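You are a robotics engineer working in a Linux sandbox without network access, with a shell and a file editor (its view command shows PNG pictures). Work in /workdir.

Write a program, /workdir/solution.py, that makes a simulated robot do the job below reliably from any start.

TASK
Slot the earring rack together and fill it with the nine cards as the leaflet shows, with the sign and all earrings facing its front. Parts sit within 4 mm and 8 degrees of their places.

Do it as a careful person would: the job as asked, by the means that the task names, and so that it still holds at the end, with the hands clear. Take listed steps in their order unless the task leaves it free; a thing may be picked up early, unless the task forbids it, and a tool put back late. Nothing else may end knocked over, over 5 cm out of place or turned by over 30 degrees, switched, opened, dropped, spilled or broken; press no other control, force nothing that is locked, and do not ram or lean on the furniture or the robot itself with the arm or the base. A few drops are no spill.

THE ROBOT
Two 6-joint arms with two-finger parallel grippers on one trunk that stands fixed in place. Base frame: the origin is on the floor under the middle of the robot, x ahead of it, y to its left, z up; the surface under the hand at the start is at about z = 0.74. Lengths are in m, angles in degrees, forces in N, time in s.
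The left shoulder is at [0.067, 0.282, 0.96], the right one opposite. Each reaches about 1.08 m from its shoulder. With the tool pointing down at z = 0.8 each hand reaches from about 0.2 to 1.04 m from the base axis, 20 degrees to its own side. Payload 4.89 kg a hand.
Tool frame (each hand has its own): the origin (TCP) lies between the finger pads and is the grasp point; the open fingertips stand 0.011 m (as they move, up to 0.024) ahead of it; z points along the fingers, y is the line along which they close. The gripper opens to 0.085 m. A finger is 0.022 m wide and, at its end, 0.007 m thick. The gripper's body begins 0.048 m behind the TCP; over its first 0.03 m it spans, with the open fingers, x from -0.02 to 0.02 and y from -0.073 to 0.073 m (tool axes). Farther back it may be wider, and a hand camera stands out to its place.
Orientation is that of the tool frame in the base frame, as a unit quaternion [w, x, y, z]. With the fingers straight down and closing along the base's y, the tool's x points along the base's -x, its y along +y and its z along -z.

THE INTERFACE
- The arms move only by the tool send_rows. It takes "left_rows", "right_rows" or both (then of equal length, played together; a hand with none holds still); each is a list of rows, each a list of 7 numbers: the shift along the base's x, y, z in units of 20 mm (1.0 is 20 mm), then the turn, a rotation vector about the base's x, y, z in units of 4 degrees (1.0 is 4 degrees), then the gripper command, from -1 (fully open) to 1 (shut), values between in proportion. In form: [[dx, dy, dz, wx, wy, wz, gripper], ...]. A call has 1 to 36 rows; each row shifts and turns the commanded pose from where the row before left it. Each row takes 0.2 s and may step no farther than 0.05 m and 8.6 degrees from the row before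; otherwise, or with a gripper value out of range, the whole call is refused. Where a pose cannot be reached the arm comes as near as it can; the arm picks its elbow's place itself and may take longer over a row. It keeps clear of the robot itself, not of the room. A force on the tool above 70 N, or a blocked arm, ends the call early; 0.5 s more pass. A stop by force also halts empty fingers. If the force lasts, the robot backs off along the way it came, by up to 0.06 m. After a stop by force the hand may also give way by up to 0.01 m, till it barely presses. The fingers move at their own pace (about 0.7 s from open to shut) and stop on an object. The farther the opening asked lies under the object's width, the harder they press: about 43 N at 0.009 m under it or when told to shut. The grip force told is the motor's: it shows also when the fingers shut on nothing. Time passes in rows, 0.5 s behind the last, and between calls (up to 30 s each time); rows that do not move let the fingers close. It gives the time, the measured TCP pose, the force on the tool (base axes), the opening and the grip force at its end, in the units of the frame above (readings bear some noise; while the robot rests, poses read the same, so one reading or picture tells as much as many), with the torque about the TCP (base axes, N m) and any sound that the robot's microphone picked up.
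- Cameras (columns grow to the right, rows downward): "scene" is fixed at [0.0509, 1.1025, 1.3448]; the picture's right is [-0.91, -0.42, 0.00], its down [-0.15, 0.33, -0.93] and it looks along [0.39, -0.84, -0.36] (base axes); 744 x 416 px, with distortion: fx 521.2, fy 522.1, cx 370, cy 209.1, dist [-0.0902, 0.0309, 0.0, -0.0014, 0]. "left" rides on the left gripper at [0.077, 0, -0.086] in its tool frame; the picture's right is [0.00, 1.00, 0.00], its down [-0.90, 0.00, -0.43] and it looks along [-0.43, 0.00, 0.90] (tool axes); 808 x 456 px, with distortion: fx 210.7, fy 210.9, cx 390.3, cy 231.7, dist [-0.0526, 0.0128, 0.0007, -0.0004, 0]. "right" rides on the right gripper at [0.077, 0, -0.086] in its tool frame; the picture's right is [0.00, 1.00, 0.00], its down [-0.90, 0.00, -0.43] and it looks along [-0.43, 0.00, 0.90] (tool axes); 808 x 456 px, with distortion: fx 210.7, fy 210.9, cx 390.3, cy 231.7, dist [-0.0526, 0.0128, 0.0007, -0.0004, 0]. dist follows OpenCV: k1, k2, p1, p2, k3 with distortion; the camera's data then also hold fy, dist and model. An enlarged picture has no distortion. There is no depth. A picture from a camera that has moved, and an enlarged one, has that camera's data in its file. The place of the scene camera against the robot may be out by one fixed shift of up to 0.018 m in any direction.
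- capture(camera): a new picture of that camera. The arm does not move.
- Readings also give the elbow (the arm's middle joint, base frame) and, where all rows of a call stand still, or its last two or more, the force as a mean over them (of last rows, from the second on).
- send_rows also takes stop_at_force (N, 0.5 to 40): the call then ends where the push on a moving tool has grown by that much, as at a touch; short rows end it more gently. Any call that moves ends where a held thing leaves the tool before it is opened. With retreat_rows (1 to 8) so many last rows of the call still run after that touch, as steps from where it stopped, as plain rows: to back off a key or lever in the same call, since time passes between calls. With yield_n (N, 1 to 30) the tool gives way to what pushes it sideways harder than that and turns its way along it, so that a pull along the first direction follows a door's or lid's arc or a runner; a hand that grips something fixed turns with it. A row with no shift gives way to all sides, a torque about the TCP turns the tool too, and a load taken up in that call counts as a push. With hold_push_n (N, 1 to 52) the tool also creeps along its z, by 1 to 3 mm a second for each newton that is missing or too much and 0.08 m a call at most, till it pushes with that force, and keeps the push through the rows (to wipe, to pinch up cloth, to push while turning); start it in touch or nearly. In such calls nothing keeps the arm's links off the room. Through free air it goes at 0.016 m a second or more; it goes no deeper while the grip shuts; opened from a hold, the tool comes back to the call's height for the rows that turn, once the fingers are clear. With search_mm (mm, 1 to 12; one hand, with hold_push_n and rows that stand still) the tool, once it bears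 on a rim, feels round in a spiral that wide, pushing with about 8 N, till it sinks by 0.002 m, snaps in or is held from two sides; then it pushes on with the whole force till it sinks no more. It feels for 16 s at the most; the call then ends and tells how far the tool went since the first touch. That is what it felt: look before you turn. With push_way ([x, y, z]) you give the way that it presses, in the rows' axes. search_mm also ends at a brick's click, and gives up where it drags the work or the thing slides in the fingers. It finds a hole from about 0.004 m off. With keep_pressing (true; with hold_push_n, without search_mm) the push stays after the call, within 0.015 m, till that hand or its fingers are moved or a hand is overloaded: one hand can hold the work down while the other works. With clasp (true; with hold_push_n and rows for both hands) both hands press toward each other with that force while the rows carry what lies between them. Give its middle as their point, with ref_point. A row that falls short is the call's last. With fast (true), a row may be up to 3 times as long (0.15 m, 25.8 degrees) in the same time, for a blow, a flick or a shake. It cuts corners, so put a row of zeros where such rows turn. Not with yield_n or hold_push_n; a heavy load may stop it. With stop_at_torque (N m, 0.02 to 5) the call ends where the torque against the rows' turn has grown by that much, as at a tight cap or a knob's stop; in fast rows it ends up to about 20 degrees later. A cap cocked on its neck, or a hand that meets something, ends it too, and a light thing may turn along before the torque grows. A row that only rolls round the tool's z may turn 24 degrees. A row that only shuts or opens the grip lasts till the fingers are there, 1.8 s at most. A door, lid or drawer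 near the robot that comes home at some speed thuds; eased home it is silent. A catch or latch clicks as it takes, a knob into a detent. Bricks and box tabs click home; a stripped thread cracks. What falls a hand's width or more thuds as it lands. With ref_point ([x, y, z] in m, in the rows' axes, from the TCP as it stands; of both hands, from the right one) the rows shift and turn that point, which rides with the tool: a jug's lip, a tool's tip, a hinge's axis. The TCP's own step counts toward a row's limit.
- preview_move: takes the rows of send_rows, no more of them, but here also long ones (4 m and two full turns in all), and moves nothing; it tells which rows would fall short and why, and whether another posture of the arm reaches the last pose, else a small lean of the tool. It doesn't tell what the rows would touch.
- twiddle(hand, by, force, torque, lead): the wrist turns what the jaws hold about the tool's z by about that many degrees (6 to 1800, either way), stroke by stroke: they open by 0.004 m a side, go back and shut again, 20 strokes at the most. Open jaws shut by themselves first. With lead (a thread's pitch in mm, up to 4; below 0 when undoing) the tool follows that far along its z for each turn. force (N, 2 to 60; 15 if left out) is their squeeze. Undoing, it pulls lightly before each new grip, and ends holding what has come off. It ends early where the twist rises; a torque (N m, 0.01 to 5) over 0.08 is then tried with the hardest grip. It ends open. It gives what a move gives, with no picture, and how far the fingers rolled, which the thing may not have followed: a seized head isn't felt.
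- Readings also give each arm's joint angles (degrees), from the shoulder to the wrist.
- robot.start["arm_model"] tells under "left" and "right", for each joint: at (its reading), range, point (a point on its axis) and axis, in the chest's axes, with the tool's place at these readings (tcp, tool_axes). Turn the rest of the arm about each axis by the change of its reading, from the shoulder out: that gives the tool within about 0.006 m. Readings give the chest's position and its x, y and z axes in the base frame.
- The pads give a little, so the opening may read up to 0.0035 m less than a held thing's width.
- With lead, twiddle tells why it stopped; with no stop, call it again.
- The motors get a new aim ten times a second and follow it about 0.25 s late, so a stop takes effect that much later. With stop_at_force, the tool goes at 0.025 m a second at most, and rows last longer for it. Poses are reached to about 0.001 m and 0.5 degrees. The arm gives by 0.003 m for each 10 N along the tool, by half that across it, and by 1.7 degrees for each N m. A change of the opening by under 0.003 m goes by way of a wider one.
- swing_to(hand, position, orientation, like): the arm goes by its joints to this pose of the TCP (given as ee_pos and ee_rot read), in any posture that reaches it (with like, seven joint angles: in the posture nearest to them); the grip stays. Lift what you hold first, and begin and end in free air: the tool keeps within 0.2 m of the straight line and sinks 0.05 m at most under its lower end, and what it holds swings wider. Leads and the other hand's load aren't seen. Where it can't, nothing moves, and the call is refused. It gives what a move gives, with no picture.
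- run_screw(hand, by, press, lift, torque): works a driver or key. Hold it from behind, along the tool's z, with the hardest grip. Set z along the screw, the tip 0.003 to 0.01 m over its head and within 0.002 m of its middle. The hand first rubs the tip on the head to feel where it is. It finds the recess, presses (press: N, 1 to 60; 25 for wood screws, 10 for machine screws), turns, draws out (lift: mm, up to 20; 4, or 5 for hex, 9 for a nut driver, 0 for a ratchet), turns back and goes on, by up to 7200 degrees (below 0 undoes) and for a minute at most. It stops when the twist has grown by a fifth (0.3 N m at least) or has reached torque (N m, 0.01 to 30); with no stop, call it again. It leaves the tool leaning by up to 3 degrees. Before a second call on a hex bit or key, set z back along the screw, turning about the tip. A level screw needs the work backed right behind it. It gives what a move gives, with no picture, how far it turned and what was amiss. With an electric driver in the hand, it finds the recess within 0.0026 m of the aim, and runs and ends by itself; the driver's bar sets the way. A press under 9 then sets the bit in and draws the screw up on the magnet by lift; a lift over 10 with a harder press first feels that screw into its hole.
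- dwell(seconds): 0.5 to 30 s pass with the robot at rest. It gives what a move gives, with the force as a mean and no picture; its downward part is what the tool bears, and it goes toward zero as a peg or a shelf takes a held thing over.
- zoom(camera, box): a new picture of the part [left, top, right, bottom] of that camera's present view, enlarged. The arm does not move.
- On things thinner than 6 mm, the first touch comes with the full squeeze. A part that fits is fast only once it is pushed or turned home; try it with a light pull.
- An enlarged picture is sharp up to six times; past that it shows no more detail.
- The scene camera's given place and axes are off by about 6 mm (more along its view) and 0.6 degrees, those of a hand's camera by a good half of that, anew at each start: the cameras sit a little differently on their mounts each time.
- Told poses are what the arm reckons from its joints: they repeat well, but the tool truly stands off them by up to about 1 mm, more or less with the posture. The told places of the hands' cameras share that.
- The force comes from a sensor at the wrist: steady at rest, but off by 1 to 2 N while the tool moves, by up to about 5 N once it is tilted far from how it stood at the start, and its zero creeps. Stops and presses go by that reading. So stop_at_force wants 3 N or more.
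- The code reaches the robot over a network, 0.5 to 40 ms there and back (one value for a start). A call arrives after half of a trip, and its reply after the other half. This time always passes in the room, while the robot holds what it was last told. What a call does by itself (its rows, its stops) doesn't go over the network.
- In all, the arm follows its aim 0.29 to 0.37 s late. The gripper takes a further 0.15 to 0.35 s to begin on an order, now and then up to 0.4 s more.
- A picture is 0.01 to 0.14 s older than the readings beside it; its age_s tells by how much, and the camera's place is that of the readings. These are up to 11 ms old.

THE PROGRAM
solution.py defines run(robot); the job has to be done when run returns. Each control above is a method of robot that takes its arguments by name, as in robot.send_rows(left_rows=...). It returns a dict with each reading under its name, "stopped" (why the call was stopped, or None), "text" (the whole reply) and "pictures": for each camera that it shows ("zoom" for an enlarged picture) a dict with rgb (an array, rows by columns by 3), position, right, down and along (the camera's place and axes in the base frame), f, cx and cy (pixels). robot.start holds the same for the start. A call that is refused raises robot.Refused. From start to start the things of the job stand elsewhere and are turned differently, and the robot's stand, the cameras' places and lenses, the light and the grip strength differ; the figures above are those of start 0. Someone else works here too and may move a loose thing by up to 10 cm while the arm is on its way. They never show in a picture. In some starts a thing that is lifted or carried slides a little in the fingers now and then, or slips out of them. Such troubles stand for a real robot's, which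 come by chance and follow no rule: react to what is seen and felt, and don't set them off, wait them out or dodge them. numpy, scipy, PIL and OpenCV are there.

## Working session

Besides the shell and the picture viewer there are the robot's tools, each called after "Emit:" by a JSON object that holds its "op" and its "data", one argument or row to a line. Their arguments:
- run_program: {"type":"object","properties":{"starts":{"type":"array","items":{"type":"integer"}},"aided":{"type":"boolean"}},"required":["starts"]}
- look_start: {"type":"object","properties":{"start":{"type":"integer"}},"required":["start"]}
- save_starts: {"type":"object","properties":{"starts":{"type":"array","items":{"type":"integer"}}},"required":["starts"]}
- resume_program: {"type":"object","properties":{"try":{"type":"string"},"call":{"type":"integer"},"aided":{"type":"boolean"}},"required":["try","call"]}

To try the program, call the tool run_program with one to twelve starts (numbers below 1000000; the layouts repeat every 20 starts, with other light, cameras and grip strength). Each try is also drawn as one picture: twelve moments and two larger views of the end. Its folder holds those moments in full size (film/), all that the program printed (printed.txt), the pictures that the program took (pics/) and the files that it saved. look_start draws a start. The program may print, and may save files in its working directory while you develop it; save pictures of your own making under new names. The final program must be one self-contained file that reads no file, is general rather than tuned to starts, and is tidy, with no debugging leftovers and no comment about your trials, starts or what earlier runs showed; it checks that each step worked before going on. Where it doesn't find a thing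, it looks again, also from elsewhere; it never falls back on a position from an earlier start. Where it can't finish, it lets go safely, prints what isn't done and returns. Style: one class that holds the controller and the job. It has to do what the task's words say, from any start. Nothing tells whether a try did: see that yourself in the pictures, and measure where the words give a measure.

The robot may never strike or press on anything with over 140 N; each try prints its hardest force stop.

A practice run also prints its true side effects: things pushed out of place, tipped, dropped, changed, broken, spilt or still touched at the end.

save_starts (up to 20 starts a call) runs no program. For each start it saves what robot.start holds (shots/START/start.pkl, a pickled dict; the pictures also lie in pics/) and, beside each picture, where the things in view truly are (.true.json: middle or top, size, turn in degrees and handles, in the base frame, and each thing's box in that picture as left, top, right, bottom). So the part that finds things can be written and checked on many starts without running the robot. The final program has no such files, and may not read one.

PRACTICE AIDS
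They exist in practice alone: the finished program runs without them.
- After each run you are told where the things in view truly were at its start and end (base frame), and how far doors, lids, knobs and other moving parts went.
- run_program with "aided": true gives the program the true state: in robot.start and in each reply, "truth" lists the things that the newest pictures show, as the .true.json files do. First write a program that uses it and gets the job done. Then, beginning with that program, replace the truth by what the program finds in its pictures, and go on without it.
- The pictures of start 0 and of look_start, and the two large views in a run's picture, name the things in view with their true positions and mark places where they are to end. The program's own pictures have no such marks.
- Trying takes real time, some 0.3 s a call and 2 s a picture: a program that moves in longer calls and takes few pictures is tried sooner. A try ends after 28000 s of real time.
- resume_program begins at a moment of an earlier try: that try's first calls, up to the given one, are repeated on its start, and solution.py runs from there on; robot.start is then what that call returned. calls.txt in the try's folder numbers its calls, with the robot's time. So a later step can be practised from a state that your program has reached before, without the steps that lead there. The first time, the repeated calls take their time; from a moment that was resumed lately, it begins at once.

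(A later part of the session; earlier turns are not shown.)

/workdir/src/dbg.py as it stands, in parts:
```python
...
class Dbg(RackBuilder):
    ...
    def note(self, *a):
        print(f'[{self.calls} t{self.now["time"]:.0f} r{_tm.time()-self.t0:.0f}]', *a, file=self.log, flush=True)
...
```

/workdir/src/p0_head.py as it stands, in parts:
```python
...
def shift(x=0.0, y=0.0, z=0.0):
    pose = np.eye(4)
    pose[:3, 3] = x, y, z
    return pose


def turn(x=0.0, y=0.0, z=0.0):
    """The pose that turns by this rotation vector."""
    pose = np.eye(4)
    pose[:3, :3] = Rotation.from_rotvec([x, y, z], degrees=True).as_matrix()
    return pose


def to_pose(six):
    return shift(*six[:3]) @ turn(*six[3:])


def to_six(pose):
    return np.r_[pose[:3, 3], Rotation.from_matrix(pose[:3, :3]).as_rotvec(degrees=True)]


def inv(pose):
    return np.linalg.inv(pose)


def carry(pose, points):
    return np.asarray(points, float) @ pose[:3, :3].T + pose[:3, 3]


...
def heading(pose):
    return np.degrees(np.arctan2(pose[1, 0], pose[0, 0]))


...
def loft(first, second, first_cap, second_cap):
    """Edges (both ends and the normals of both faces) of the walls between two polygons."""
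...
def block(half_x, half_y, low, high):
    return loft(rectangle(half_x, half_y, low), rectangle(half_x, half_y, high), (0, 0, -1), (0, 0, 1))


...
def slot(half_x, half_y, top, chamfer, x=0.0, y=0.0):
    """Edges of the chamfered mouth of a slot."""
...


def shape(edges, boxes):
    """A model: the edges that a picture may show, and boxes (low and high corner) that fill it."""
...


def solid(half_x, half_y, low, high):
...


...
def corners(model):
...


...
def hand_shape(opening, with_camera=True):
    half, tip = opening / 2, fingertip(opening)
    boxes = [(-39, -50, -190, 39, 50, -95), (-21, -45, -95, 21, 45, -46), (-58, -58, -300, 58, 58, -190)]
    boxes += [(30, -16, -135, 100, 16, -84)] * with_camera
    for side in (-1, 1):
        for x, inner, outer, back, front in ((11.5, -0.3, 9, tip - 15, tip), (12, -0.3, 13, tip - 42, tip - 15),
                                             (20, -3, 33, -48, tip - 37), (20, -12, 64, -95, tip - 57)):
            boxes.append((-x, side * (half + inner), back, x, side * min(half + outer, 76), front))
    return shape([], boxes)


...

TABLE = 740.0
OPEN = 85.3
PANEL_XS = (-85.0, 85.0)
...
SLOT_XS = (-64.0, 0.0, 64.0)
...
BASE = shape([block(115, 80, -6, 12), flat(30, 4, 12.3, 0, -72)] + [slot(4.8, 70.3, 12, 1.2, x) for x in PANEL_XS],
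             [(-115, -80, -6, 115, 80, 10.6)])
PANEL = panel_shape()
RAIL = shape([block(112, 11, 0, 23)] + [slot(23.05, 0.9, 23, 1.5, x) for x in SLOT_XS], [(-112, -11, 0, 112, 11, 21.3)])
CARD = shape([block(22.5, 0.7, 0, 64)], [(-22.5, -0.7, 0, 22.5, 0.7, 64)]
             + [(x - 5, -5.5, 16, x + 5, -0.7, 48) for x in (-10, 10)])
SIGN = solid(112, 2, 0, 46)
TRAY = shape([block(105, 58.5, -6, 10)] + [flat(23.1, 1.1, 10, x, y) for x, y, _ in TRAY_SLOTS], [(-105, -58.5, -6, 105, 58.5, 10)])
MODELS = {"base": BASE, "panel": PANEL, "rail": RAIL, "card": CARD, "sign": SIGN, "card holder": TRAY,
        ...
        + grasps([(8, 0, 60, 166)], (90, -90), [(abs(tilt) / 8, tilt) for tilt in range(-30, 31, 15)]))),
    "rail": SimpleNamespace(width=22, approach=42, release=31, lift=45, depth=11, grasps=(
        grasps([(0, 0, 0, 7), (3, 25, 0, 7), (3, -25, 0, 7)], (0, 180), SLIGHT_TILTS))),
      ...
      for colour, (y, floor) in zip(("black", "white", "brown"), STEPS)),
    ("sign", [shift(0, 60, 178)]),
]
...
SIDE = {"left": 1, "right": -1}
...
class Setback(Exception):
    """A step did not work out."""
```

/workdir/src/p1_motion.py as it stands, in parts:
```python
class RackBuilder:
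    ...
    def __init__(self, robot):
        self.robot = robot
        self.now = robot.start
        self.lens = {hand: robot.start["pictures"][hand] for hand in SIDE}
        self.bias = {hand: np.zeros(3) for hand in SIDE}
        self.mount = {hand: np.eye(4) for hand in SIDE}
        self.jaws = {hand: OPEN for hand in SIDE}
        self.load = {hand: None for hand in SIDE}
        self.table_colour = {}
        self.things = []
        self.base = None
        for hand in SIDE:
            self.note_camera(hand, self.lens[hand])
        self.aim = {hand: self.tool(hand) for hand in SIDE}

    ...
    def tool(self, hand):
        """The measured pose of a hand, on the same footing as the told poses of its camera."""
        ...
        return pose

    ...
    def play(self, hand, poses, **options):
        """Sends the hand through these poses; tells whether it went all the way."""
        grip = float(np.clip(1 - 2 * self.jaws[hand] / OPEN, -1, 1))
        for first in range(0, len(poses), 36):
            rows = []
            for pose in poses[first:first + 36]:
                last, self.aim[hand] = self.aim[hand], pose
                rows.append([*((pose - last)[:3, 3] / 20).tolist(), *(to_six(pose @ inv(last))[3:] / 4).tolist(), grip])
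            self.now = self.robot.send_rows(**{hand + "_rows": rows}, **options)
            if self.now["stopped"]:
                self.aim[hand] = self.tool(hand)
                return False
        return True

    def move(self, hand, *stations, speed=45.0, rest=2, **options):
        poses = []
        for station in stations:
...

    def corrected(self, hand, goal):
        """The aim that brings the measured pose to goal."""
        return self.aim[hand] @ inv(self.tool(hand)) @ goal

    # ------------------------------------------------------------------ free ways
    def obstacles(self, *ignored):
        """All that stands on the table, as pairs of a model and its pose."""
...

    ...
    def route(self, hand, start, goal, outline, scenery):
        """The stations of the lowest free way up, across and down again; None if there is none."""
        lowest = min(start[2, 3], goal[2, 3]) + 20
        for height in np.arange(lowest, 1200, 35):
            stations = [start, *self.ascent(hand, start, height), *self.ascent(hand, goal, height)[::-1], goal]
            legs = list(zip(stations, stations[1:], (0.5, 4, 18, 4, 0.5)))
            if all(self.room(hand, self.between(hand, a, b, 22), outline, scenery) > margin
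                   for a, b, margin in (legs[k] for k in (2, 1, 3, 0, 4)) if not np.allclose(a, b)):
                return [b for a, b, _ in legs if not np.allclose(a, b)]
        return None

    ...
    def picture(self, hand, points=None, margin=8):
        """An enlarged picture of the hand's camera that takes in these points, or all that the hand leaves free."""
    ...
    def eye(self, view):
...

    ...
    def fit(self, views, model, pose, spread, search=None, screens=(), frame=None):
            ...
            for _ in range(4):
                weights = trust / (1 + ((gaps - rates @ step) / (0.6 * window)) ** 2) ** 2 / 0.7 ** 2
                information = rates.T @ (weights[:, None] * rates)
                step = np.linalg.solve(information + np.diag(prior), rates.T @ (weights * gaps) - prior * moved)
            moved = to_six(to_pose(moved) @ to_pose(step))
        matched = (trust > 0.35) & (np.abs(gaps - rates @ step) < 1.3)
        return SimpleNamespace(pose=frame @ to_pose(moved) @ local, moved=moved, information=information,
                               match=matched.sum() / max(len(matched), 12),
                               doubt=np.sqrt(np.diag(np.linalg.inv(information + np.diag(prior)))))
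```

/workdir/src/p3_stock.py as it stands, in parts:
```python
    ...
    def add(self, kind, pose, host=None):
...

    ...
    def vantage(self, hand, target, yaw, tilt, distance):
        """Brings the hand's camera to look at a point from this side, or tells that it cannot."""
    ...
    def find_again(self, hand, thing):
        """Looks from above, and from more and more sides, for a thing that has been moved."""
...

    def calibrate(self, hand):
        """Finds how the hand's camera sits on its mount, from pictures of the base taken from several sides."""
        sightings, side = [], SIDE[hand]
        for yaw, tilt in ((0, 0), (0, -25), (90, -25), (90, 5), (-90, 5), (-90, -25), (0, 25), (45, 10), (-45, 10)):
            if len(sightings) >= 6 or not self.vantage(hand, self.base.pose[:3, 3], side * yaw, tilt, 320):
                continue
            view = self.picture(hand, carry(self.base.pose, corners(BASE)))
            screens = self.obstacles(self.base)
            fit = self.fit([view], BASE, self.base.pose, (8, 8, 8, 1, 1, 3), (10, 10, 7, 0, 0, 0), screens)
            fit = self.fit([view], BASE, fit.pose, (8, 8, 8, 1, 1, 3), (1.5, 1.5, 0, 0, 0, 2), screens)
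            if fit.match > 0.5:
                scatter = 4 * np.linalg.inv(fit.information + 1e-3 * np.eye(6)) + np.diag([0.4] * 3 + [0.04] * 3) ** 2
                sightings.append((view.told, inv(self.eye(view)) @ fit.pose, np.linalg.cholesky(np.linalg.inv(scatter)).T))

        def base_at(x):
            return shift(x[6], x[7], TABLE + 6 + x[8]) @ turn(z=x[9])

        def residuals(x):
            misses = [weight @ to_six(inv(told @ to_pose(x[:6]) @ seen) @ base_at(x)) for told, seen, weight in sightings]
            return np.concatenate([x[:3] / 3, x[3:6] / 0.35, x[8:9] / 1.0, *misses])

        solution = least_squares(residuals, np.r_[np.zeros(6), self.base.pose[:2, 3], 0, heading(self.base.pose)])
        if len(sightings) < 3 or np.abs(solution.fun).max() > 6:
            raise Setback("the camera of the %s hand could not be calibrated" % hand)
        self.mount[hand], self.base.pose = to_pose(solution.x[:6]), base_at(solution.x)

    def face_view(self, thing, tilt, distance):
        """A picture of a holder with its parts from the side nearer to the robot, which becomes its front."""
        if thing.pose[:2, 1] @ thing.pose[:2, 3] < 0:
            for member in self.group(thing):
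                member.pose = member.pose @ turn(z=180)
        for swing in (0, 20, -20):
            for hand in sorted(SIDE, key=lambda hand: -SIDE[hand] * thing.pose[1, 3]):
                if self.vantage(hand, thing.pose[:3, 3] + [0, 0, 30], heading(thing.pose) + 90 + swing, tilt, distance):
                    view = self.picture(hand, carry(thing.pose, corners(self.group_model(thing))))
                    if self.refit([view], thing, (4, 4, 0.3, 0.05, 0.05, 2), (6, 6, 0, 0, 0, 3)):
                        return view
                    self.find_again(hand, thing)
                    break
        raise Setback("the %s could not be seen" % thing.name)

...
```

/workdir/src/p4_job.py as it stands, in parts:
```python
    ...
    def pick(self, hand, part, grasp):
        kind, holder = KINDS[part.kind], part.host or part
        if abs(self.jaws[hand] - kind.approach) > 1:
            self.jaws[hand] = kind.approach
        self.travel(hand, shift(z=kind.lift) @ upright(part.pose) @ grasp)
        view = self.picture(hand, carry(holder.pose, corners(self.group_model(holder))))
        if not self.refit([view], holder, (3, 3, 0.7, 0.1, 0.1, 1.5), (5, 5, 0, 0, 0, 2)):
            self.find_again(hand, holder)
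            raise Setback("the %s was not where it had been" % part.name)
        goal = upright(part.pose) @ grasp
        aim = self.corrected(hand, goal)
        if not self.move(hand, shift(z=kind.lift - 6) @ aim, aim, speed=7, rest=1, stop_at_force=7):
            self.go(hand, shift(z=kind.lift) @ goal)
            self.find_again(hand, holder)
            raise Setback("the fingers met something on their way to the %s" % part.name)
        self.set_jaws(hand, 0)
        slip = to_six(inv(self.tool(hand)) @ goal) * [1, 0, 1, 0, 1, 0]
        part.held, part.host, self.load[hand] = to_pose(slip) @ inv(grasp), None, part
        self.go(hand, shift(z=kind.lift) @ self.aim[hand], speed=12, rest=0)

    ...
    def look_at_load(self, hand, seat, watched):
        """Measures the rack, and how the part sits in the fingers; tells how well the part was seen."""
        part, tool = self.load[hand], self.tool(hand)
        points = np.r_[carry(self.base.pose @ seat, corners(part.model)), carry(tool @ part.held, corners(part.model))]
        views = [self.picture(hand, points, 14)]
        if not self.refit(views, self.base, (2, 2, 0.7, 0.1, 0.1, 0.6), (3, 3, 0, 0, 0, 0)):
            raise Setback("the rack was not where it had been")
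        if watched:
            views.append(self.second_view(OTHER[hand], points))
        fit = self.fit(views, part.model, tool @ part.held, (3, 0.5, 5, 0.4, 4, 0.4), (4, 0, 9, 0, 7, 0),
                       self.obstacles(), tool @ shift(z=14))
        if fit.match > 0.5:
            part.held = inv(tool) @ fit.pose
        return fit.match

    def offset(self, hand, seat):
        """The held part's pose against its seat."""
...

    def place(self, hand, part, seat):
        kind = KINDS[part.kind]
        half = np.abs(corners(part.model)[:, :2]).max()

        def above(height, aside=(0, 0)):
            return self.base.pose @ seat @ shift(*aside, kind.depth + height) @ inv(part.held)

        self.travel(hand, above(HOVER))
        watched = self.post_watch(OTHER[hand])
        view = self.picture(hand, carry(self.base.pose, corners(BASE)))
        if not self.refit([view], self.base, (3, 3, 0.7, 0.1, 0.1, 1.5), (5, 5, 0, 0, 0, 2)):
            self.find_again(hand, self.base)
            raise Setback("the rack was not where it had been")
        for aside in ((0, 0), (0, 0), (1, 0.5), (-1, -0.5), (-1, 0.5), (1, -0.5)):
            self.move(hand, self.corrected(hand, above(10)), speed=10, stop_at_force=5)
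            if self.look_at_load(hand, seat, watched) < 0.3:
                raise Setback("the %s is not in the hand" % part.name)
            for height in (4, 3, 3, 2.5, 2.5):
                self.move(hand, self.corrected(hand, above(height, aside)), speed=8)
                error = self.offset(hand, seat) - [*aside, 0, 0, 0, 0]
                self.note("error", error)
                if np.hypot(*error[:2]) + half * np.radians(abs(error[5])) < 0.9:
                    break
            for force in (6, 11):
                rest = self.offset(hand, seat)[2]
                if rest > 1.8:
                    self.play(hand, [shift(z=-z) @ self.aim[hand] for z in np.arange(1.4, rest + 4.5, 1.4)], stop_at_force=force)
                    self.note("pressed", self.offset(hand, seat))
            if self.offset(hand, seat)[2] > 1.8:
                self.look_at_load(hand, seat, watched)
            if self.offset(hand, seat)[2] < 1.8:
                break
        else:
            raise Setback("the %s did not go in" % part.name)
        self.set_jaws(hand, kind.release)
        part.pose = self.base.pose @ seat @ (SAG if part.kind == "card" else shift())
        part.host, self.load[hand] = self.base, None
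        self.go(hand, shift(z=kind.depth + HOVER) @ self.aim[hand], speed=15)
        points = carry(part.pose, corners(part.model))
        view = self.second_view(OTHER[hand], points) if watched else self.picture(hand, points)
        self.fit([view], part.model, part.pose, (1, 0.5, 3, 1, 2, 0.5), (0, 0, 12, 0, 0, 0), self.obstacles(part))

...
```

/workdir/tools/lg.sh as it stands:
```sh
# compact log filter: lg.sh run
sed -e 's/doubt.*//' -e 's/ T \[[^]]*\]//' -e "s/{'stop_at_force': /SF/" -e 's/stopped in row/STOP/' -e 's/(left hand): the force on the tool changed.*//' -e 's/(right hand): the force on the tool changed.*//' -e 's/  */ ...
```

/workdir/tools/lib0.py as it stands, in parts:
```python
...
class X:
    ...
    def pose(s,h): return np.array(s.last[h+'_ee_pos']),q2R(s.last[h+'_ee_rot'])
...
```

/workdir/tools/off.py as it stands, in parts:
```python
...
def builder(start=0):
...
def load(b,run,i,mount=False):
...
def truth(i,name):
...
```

View /workdir/view/a.jpg

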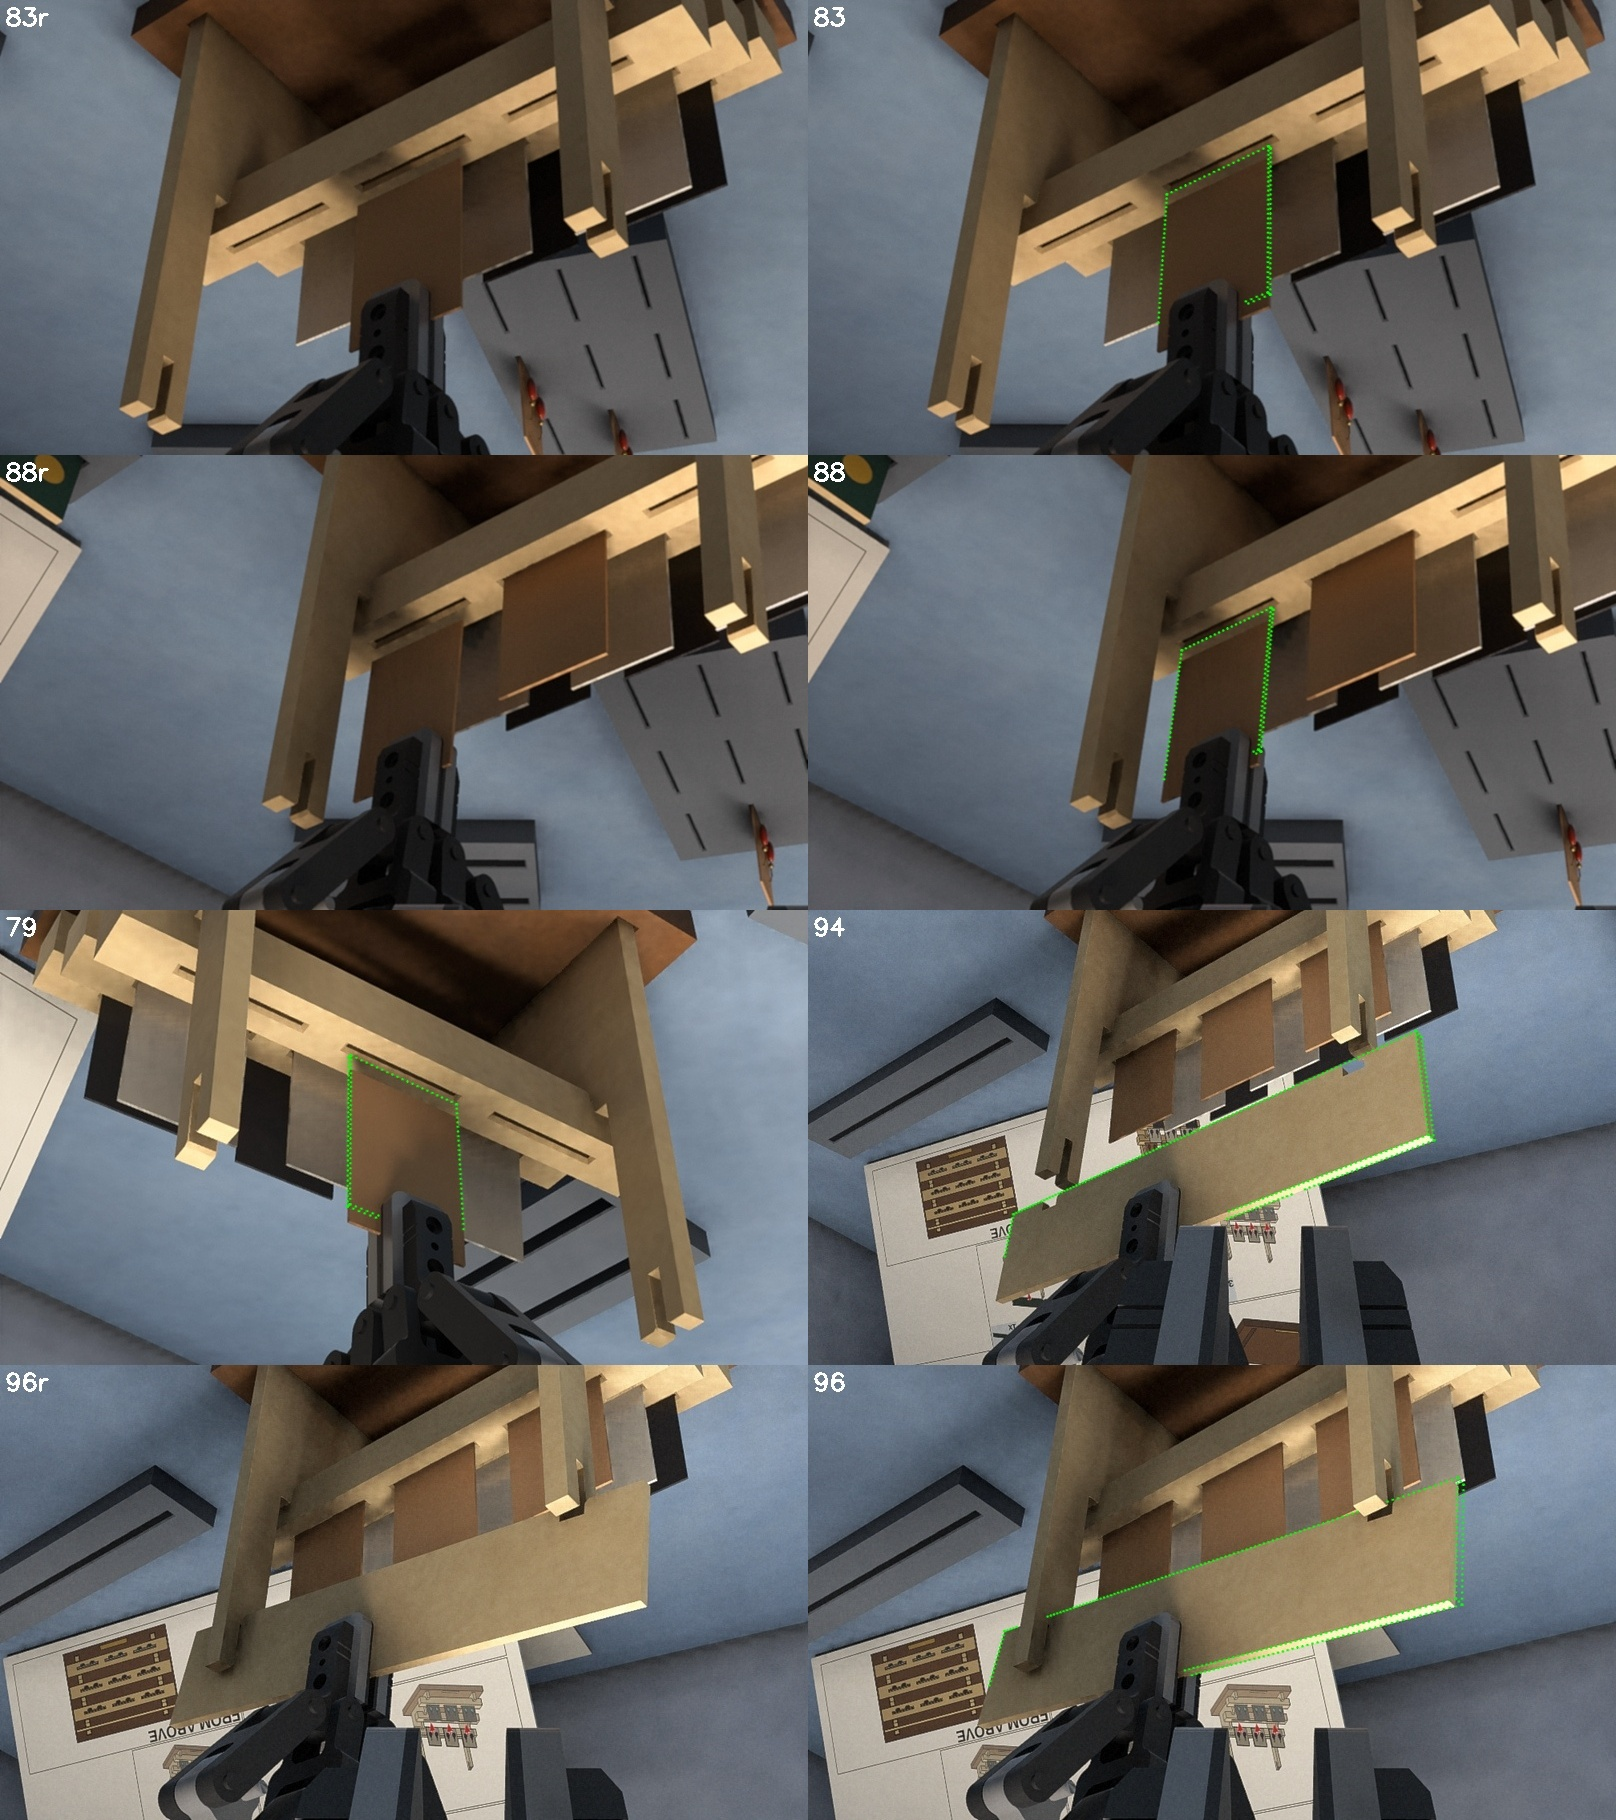

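```bash
cd /workdir; python - <<'E'
s=open('src/p0_head.py').read()
s=s.replace('''SIGN = solid(112, 2, 0, 46)
''','''SIGN = notched(2, 46, 6)
''')
s=s.replace('''RAIL = shape([block(112, 11, 0, 23)] + [slot(23.05, 0.9, 23, 1.5, x) for x in SLOT_XS], [(-112, -11, 0, 112, 11, 21.3)])
''','''RAIL = notched(11, 23, 5, [slot(23.05, 0.9, 23, 1.5, x) for x in SLOT_XS])
''')
s=s.replace('''TABLE = 740.0
''','''def notched(half_y, height, depth, slots=()):
    """A bar as wide as the rack, with a notch in its underside for each panel."""
    outline = [(-112, 0)]
    for x in PANEL_XS:
        outline += [(x - 4.8, 0), (x - 4.8, depth), (x + 4.8, depth), (x + 4.8, 0)]
    outline += [(112, 0), (112, height), (-112, height)]
    front, back = (np.array([(x, y, z) for x, z in outline], float) for y in (-half_y, half_y))
    spans = ((-112, -89.8), (-80.2, 80.2), (89.8, 112))
    boxes = [(-112, -half_y, depth, 112, half_y, height - 1.7 * bool(slots))]
    return shape([loft(front, back, (0, -1, 0), (0, 1, 0)), *slots],
                 boxes + [(a, -half_y, 0, b, half_y, depth) for a, b in spans])


TABLE = 740.0
''')
s=s.replace("lift=45, depth=11, grasps","lift=45, depth=6, grasps").replace('[shift(0, 60, 178)]','[shift(0, 60, 172)]')
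s=s.replace('''            boxes.append((-x, side * (half + inner), back, x, side * min(half + outer, 76), front))''','''            inside = max(half + inner, min(half - 0.3, 6))
            boxes.append((-x, side * inside, back, x, side * min(half + outer, 76), front))''')
open('src/p0_head.py','w').write(s)

s=open('src/p1_motion.py').read()
s=s.replace("for k in (2, 1, 3, 0, 4))","for k in (2, 1, 3, 4))").replace("(0.5, 4, 18, 4, 0.5)","(0, 4, 18, 4, 0.5)")
s=s.replace('''    def corrected(self, hand, goal):
        """The aim that brings the measured pose to goal."""
        return self.aim[hand] @ inv(self.tool(hand)) @ goal
''','''    def corrected(self, hand, goal):
        """The aim that brings the measured pose to goal, as far as their difference has lasted over the last moves."""
        return goal @ to_pose(-self.lag[hand])
''')
s=s.replace('''            if self.now["stopped"]:
                self.aim[hand] = self.tool(hand)
                return False
        return True
''','''            if self.now["stopped"]:
                self.aim[hand] = self.tool(hand)
                self.lag[hand] = np.zeros(6)
                return False
        self.lag[hand] += (1.0 if len(poses) > 12 else 0.5) * (to_six(inv(self.aim[hand]) @ self.tool(hand)) - self.lag[hand])
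        return True
''').replace('''        self.jaws = {hand: OPEN for hand in SIDE}
''','''        self.lag = {hand: np.zeros(6) for hand in SIDE}
        self.jaws = {hand: OPEN for hand in SIDE}
''')
s=s.replace('''                               doubt=np.sqrt(np.diag(np.linalg.inv(information + np.diag(prior)))))
''','''                               doubt=np.sqrt(np.diag(np.linalg.inv(information + np.diag(prior)))))

    def fit_warily(self, views, model, pose, spread, search, screens, frame=None):
        """Like fit, but it takes a pose that the search finds only if that is clearly better than the nearest one."""
        near, far = (self.fit(views, model, pose, spread, ranges, screens, frame) for ranges in (None, search))
        return far if far.match > near.match + 0.07 else near
''')
open('src/p1_motion.py','w').write(s)

s=open('src/p3_stock.py').read()
a=s.index('    def calibrate('); b=s.index('    def face_view(')
s=s[:a]+'''    def calibrate(self, hand):
        """Finds how the hand's camera sits on its mount, from pictures of the base taken from several sides."""
        for _ in range(3):
            views = []
            for yaw, tilt in ((0, 0), (0, -25), (90, -25), (90, 5), (-90, 5), (-90, -25), (0, 25), (45, 10), (-45, 10)):
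                if len(views) < 6 and self.vantage(hand, self.base.pose[:3, 3], SIDE[hand] * yaw, tilt, 320):
                    views.append(self.picture(hand, carry(self.base.pose, corners(BASE)), 12))
            agreeing = [self.solve_mount(hand, views, search) for search in ((11, 11, 14, 0, 0, 0), (4, 4, 4, 0, 0, 0), None)]
            if agreeing[-1] >= max(len(views) - 1, 4):
                return
            self.find_again(hand, self.base)
        raise Setback("the camera of the %s hand could not be calibrated" % hand)

    def solve_mount(self, hand, views, search):
        """Sets the camera's mount and the base's pose so that these pictures agree; tells how many of them do."""
        sightings = []
        for view in views:
            fit = self.fit([view], BASE, self.base.pose, (8, 8, 8, 1, 1, 3), search, self.obstacles(self.base))
            scatter = 4 * np.linalg.inv(fit.information + 1e-3 * np.eye(6)) + np.diag([0.4] * 3 + [0.04] * 3) ** 2
            if fit.match > 0.5:
                sightings.append((view.told, inv(self.eye(view)) @ fit.pose, np.linalg.cholesky(np.linalg.inv(scatter)).T))

        def base_at(x):
            return shift(x[6], x[7], TABLE + 6 + x[8]) @ turn(z=x[9])

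        def residuals(x):
            misses = [weight @ to_six(inv(told @ to_pose(x[:6]) @ seen) @ base_at(x)) for told, seen, weight in sightings]
            return np.concatenate([x[:3] / 5, x[3:6] / 0.35, x[8:9], *misses])

        if len(sightings) < 3:
            return 0
        start = np.r_[to_six(self.mount[hand]), self.base.pose[:2, 3], 0, heading(self.base.pose)]
        solution = least_squares(residuals, start, loss="soft_l1", f_scale=1.5)
        self.mount[hand], self.base.pose = to_pose(solution.x[:6]), base_at(solution.x)
        return int(np.sum(np.abs(solution.fun[7:]).reshape(-1, 6).max(axis=1) < 4))

'''+s[b:]
open('src/p3_stock.py','w').write(s)

s=open('src/p4_job.py').read()
s=s.replace('''        fit = self.fit(views, part.model, tool @ part.held, (3, 0.5, 5, 0.4, 4, 0.4), (4, 0, 9, 0, 7, 0),
                       self.obstacles(), tool @ shift(z=14))''','''        fit = self.fit_warily(views, part.model, tool @ part.held, (3, 0.5, 5, 0.4, 4, 0.4), (4, 0, 9, 0, 8, 0),
                              self.obstacles(), tool @ shift(z=14))''')
s=s.replace('''        half = np.abs(corners(part.model)[:, :2]).max()
''','''        half = min(np.abs(corners(part.model)[:, :2]).max(), PANEL_XS[1])
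''')
s=s.replace("for height in (4, 3, 3, 2.5, 2.5):","for height in (3.5, 2.5, 2, 2):")
s=s.replace('''            for force in (6, 11):
                rest = self.offset(hand, seat)[2]
                if rest > 1.8:
                    self.play(hand, [shift(z=-z) @ self.aim[hand] for z in np.arange(1.4, rest + 4.5, 1.4)], stop_at_force=force)
                    self.note("pressed", self.offset(hand, seat))
''','''            for force, radius, pace in ((6, 0, 1.4), (11, 0.8, 0.6), (11, 0.8, 0.6)):
                rest = self.offset(hand, seat)[2]
                if rest > 1.8:
                    steps = np.arange(1, (rest + 3.5) / pace + 1)
                    self.play(hand, [shift(radius * np.cos(k), radius * np.sin(k), -pace * k) @ self.aim[hand] for k in steps],
                              stop_at_force=force)
                    self.note("pressed", self.offset(hand, seat))
''')
s=s.replace("        self.fit([view], part.model, part.pose, (1, 0.5, 3, 1, 2, 0.5), (0, 0, 12, 0, 0, 0), self.obstacles(part))",
"        fit = self.fit_warily([view], part.model, part.pose, (1, 0.5, 3, 1, 2, 0.5), (0, 0, 14, 0, 8, 0), self.obstacles(part))\n        self.note('VERIFY', part.name, round(fit.match, 2), fit.moved)")
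s=s.replace('''        if abs(self.jaws[hand] - kind.approach) > 1:
            self.jaws[hand] = kind.approach
''','''        self.jaws[hand] = kind.approach
''')
s=s.replace('''        if fit.match > 0.5:
            part.held''','''        self.note('LOAD', part.name, round(fit.match, 2), fit.moved)
        if fit.match > 0.5:
            part.held''')
open('src/p4_job.py','w').write(s)
E
sh build.sh; cd tools; cat > t_cal2.py <<'E'
from off import *
for run,st in (('008_start2',2),('008_start1',1),('008_start3',3),('008_start7',7)):
    b=builder(st); b.base=b.add('base',truth(st,'base')[0]@shift(3,-3,0)@turn(z=1))
    for h,ids in (('left',range(7,13)),('right',range(13,19))):
        V=[load(b,run,i) for i in ids]; V=[v for v in V if v.hand==h]; t=time.time()
        print(st,h,[b.solve_mount(h,V,s) for s in ((11,11,14,0,0,0),(4,4,4,0,0,0),None)],to_six(b.mount[h]),to_six(inv(truth(st,'base')[0])@b.base.pose),round(time.time()-t,1))
E
python t_cal2.py; for s in 1 3 5; do sh lg.sh 008_start$s | grep "held" | awk '{gsub(/[\[\]]/,""); x=$4;y=$5;z=$6;t=$7; if (NR>1 && ((z-pz)^2>6 || (t-pt)^2>4)) print "'$s'",$0; pz=z; pt=t}'; done
```

```text
built
2 left [6, 6, 6] [-1.4  -0.7   4.14 -0.03 -0.07 -0.  ] [-0.94  0.8  -0.26  0.    0.   -0.08] 1.9
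2 right [6, 6, 6] [-0.31 -3.79  9.58 -0.15  0.28  0.09] [-1.33  1.14  0.71  0.    0.    0.09] 1.7
1 left [6, 6, 6] [-1.41 -3.34 -5.86 -0.25 -0.06  0.08] [ 0.31  0.52 -0.51  0.    0.    0.29] 1.7
1 right [6, 6, 6] [-1.06 -3.1  -1.52  0.12 -0.3  -0.08] [-0.21  1.36  0.7   0.    0.    0.25] 1.7
3 left [6, 6, 6] [ 1.53 -0.44  0.34  0.03  0.07 -0.13] [ 0.07 -0.16 -0.42  0.    0.   -0.18] 1.7
3 right [6, 6, 6] [ 2.37 -2.23  5.21 -0.26 -0.39 -0.05] [ 0.33 -1.02  0.43  0.    0.   -0.26] 1.6
7 left [6, 6, 6] [ 1.76 -1.58  0.66 -0.08  0.14 -0.12] [-0.17  0.04 -0.32  0.    0.   -0.16] 1.7
7 right [6, 6, 6] [ 0.25 -2.72 -0.3   0.07  0.09  0.1 ] [-0.17 -0.45  0.5   0.    0.   -0.02] 1.7
1 156 t347 held -1.02 -2.31 0.31 0
1 237 t492 held -0.99 -2.81 0.34 0
1 243 t501 held -0.26 -3.25 7.16 0
1 245 t506 held 0.01 -3.9 4.62 1
1 252 t519 held -0.99 -2.4 0.4  0
1 258 t529 held -0.37 -3.23 6.91 0
1 267 t548 held -0.62 -2.34 1.79 0
1 293 t609 held 0.32 -1.74 -3.73 0
3 136 t322 held 0.07 -2.58 1.  0
3 171 t405 held 0.3 -2.86 0.04 0
3 223 t526 held -0.56 -3.04 -0.03 0
3 240 t565 held -0.04 -3.2 0.01 0
3 247 t580 held 0.03 -2.37 5.84 0
3 251 t587 held -0.21 -4.4 3.96 3
3 259 t606 held -0.2 -2.48 -0.16 0
3 268 t627 held 0.28 -2.36 0.68 3
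3 276 t646 held -0.28 -3.32 1.17 0
3 287 t668 held -0.6 -3.44 0.34 3
3 294 t684 held 0.69 -1.77 -0.78 0
3 309 t720 held 0.68 1.88 2.31 7
3 312 t723 held -1.37 1.79 -1.71 0
3 317 t731 held -0.04 2.49 -3.09 0
5 53 t139 held 0.66 4.35 -3.04 3
5 59 t147 held 1.47 0.58 1.03 0
5 166 t375 held 0.18 -1.93 0.6  0
5 206 t449 held 1.29 -3.69 0.29 3
5 213 t463 held 0.48 -1.59 0.35 0
5 221 t477 held 0.41 -3.68 0.1  3
5 228 t490 held -0.35 -1.62 -0.06 0
5 260 t546 held -0.59 -1.63 1.34 0
5 285 t602 held 1.1 0.87 -2.32 0
```

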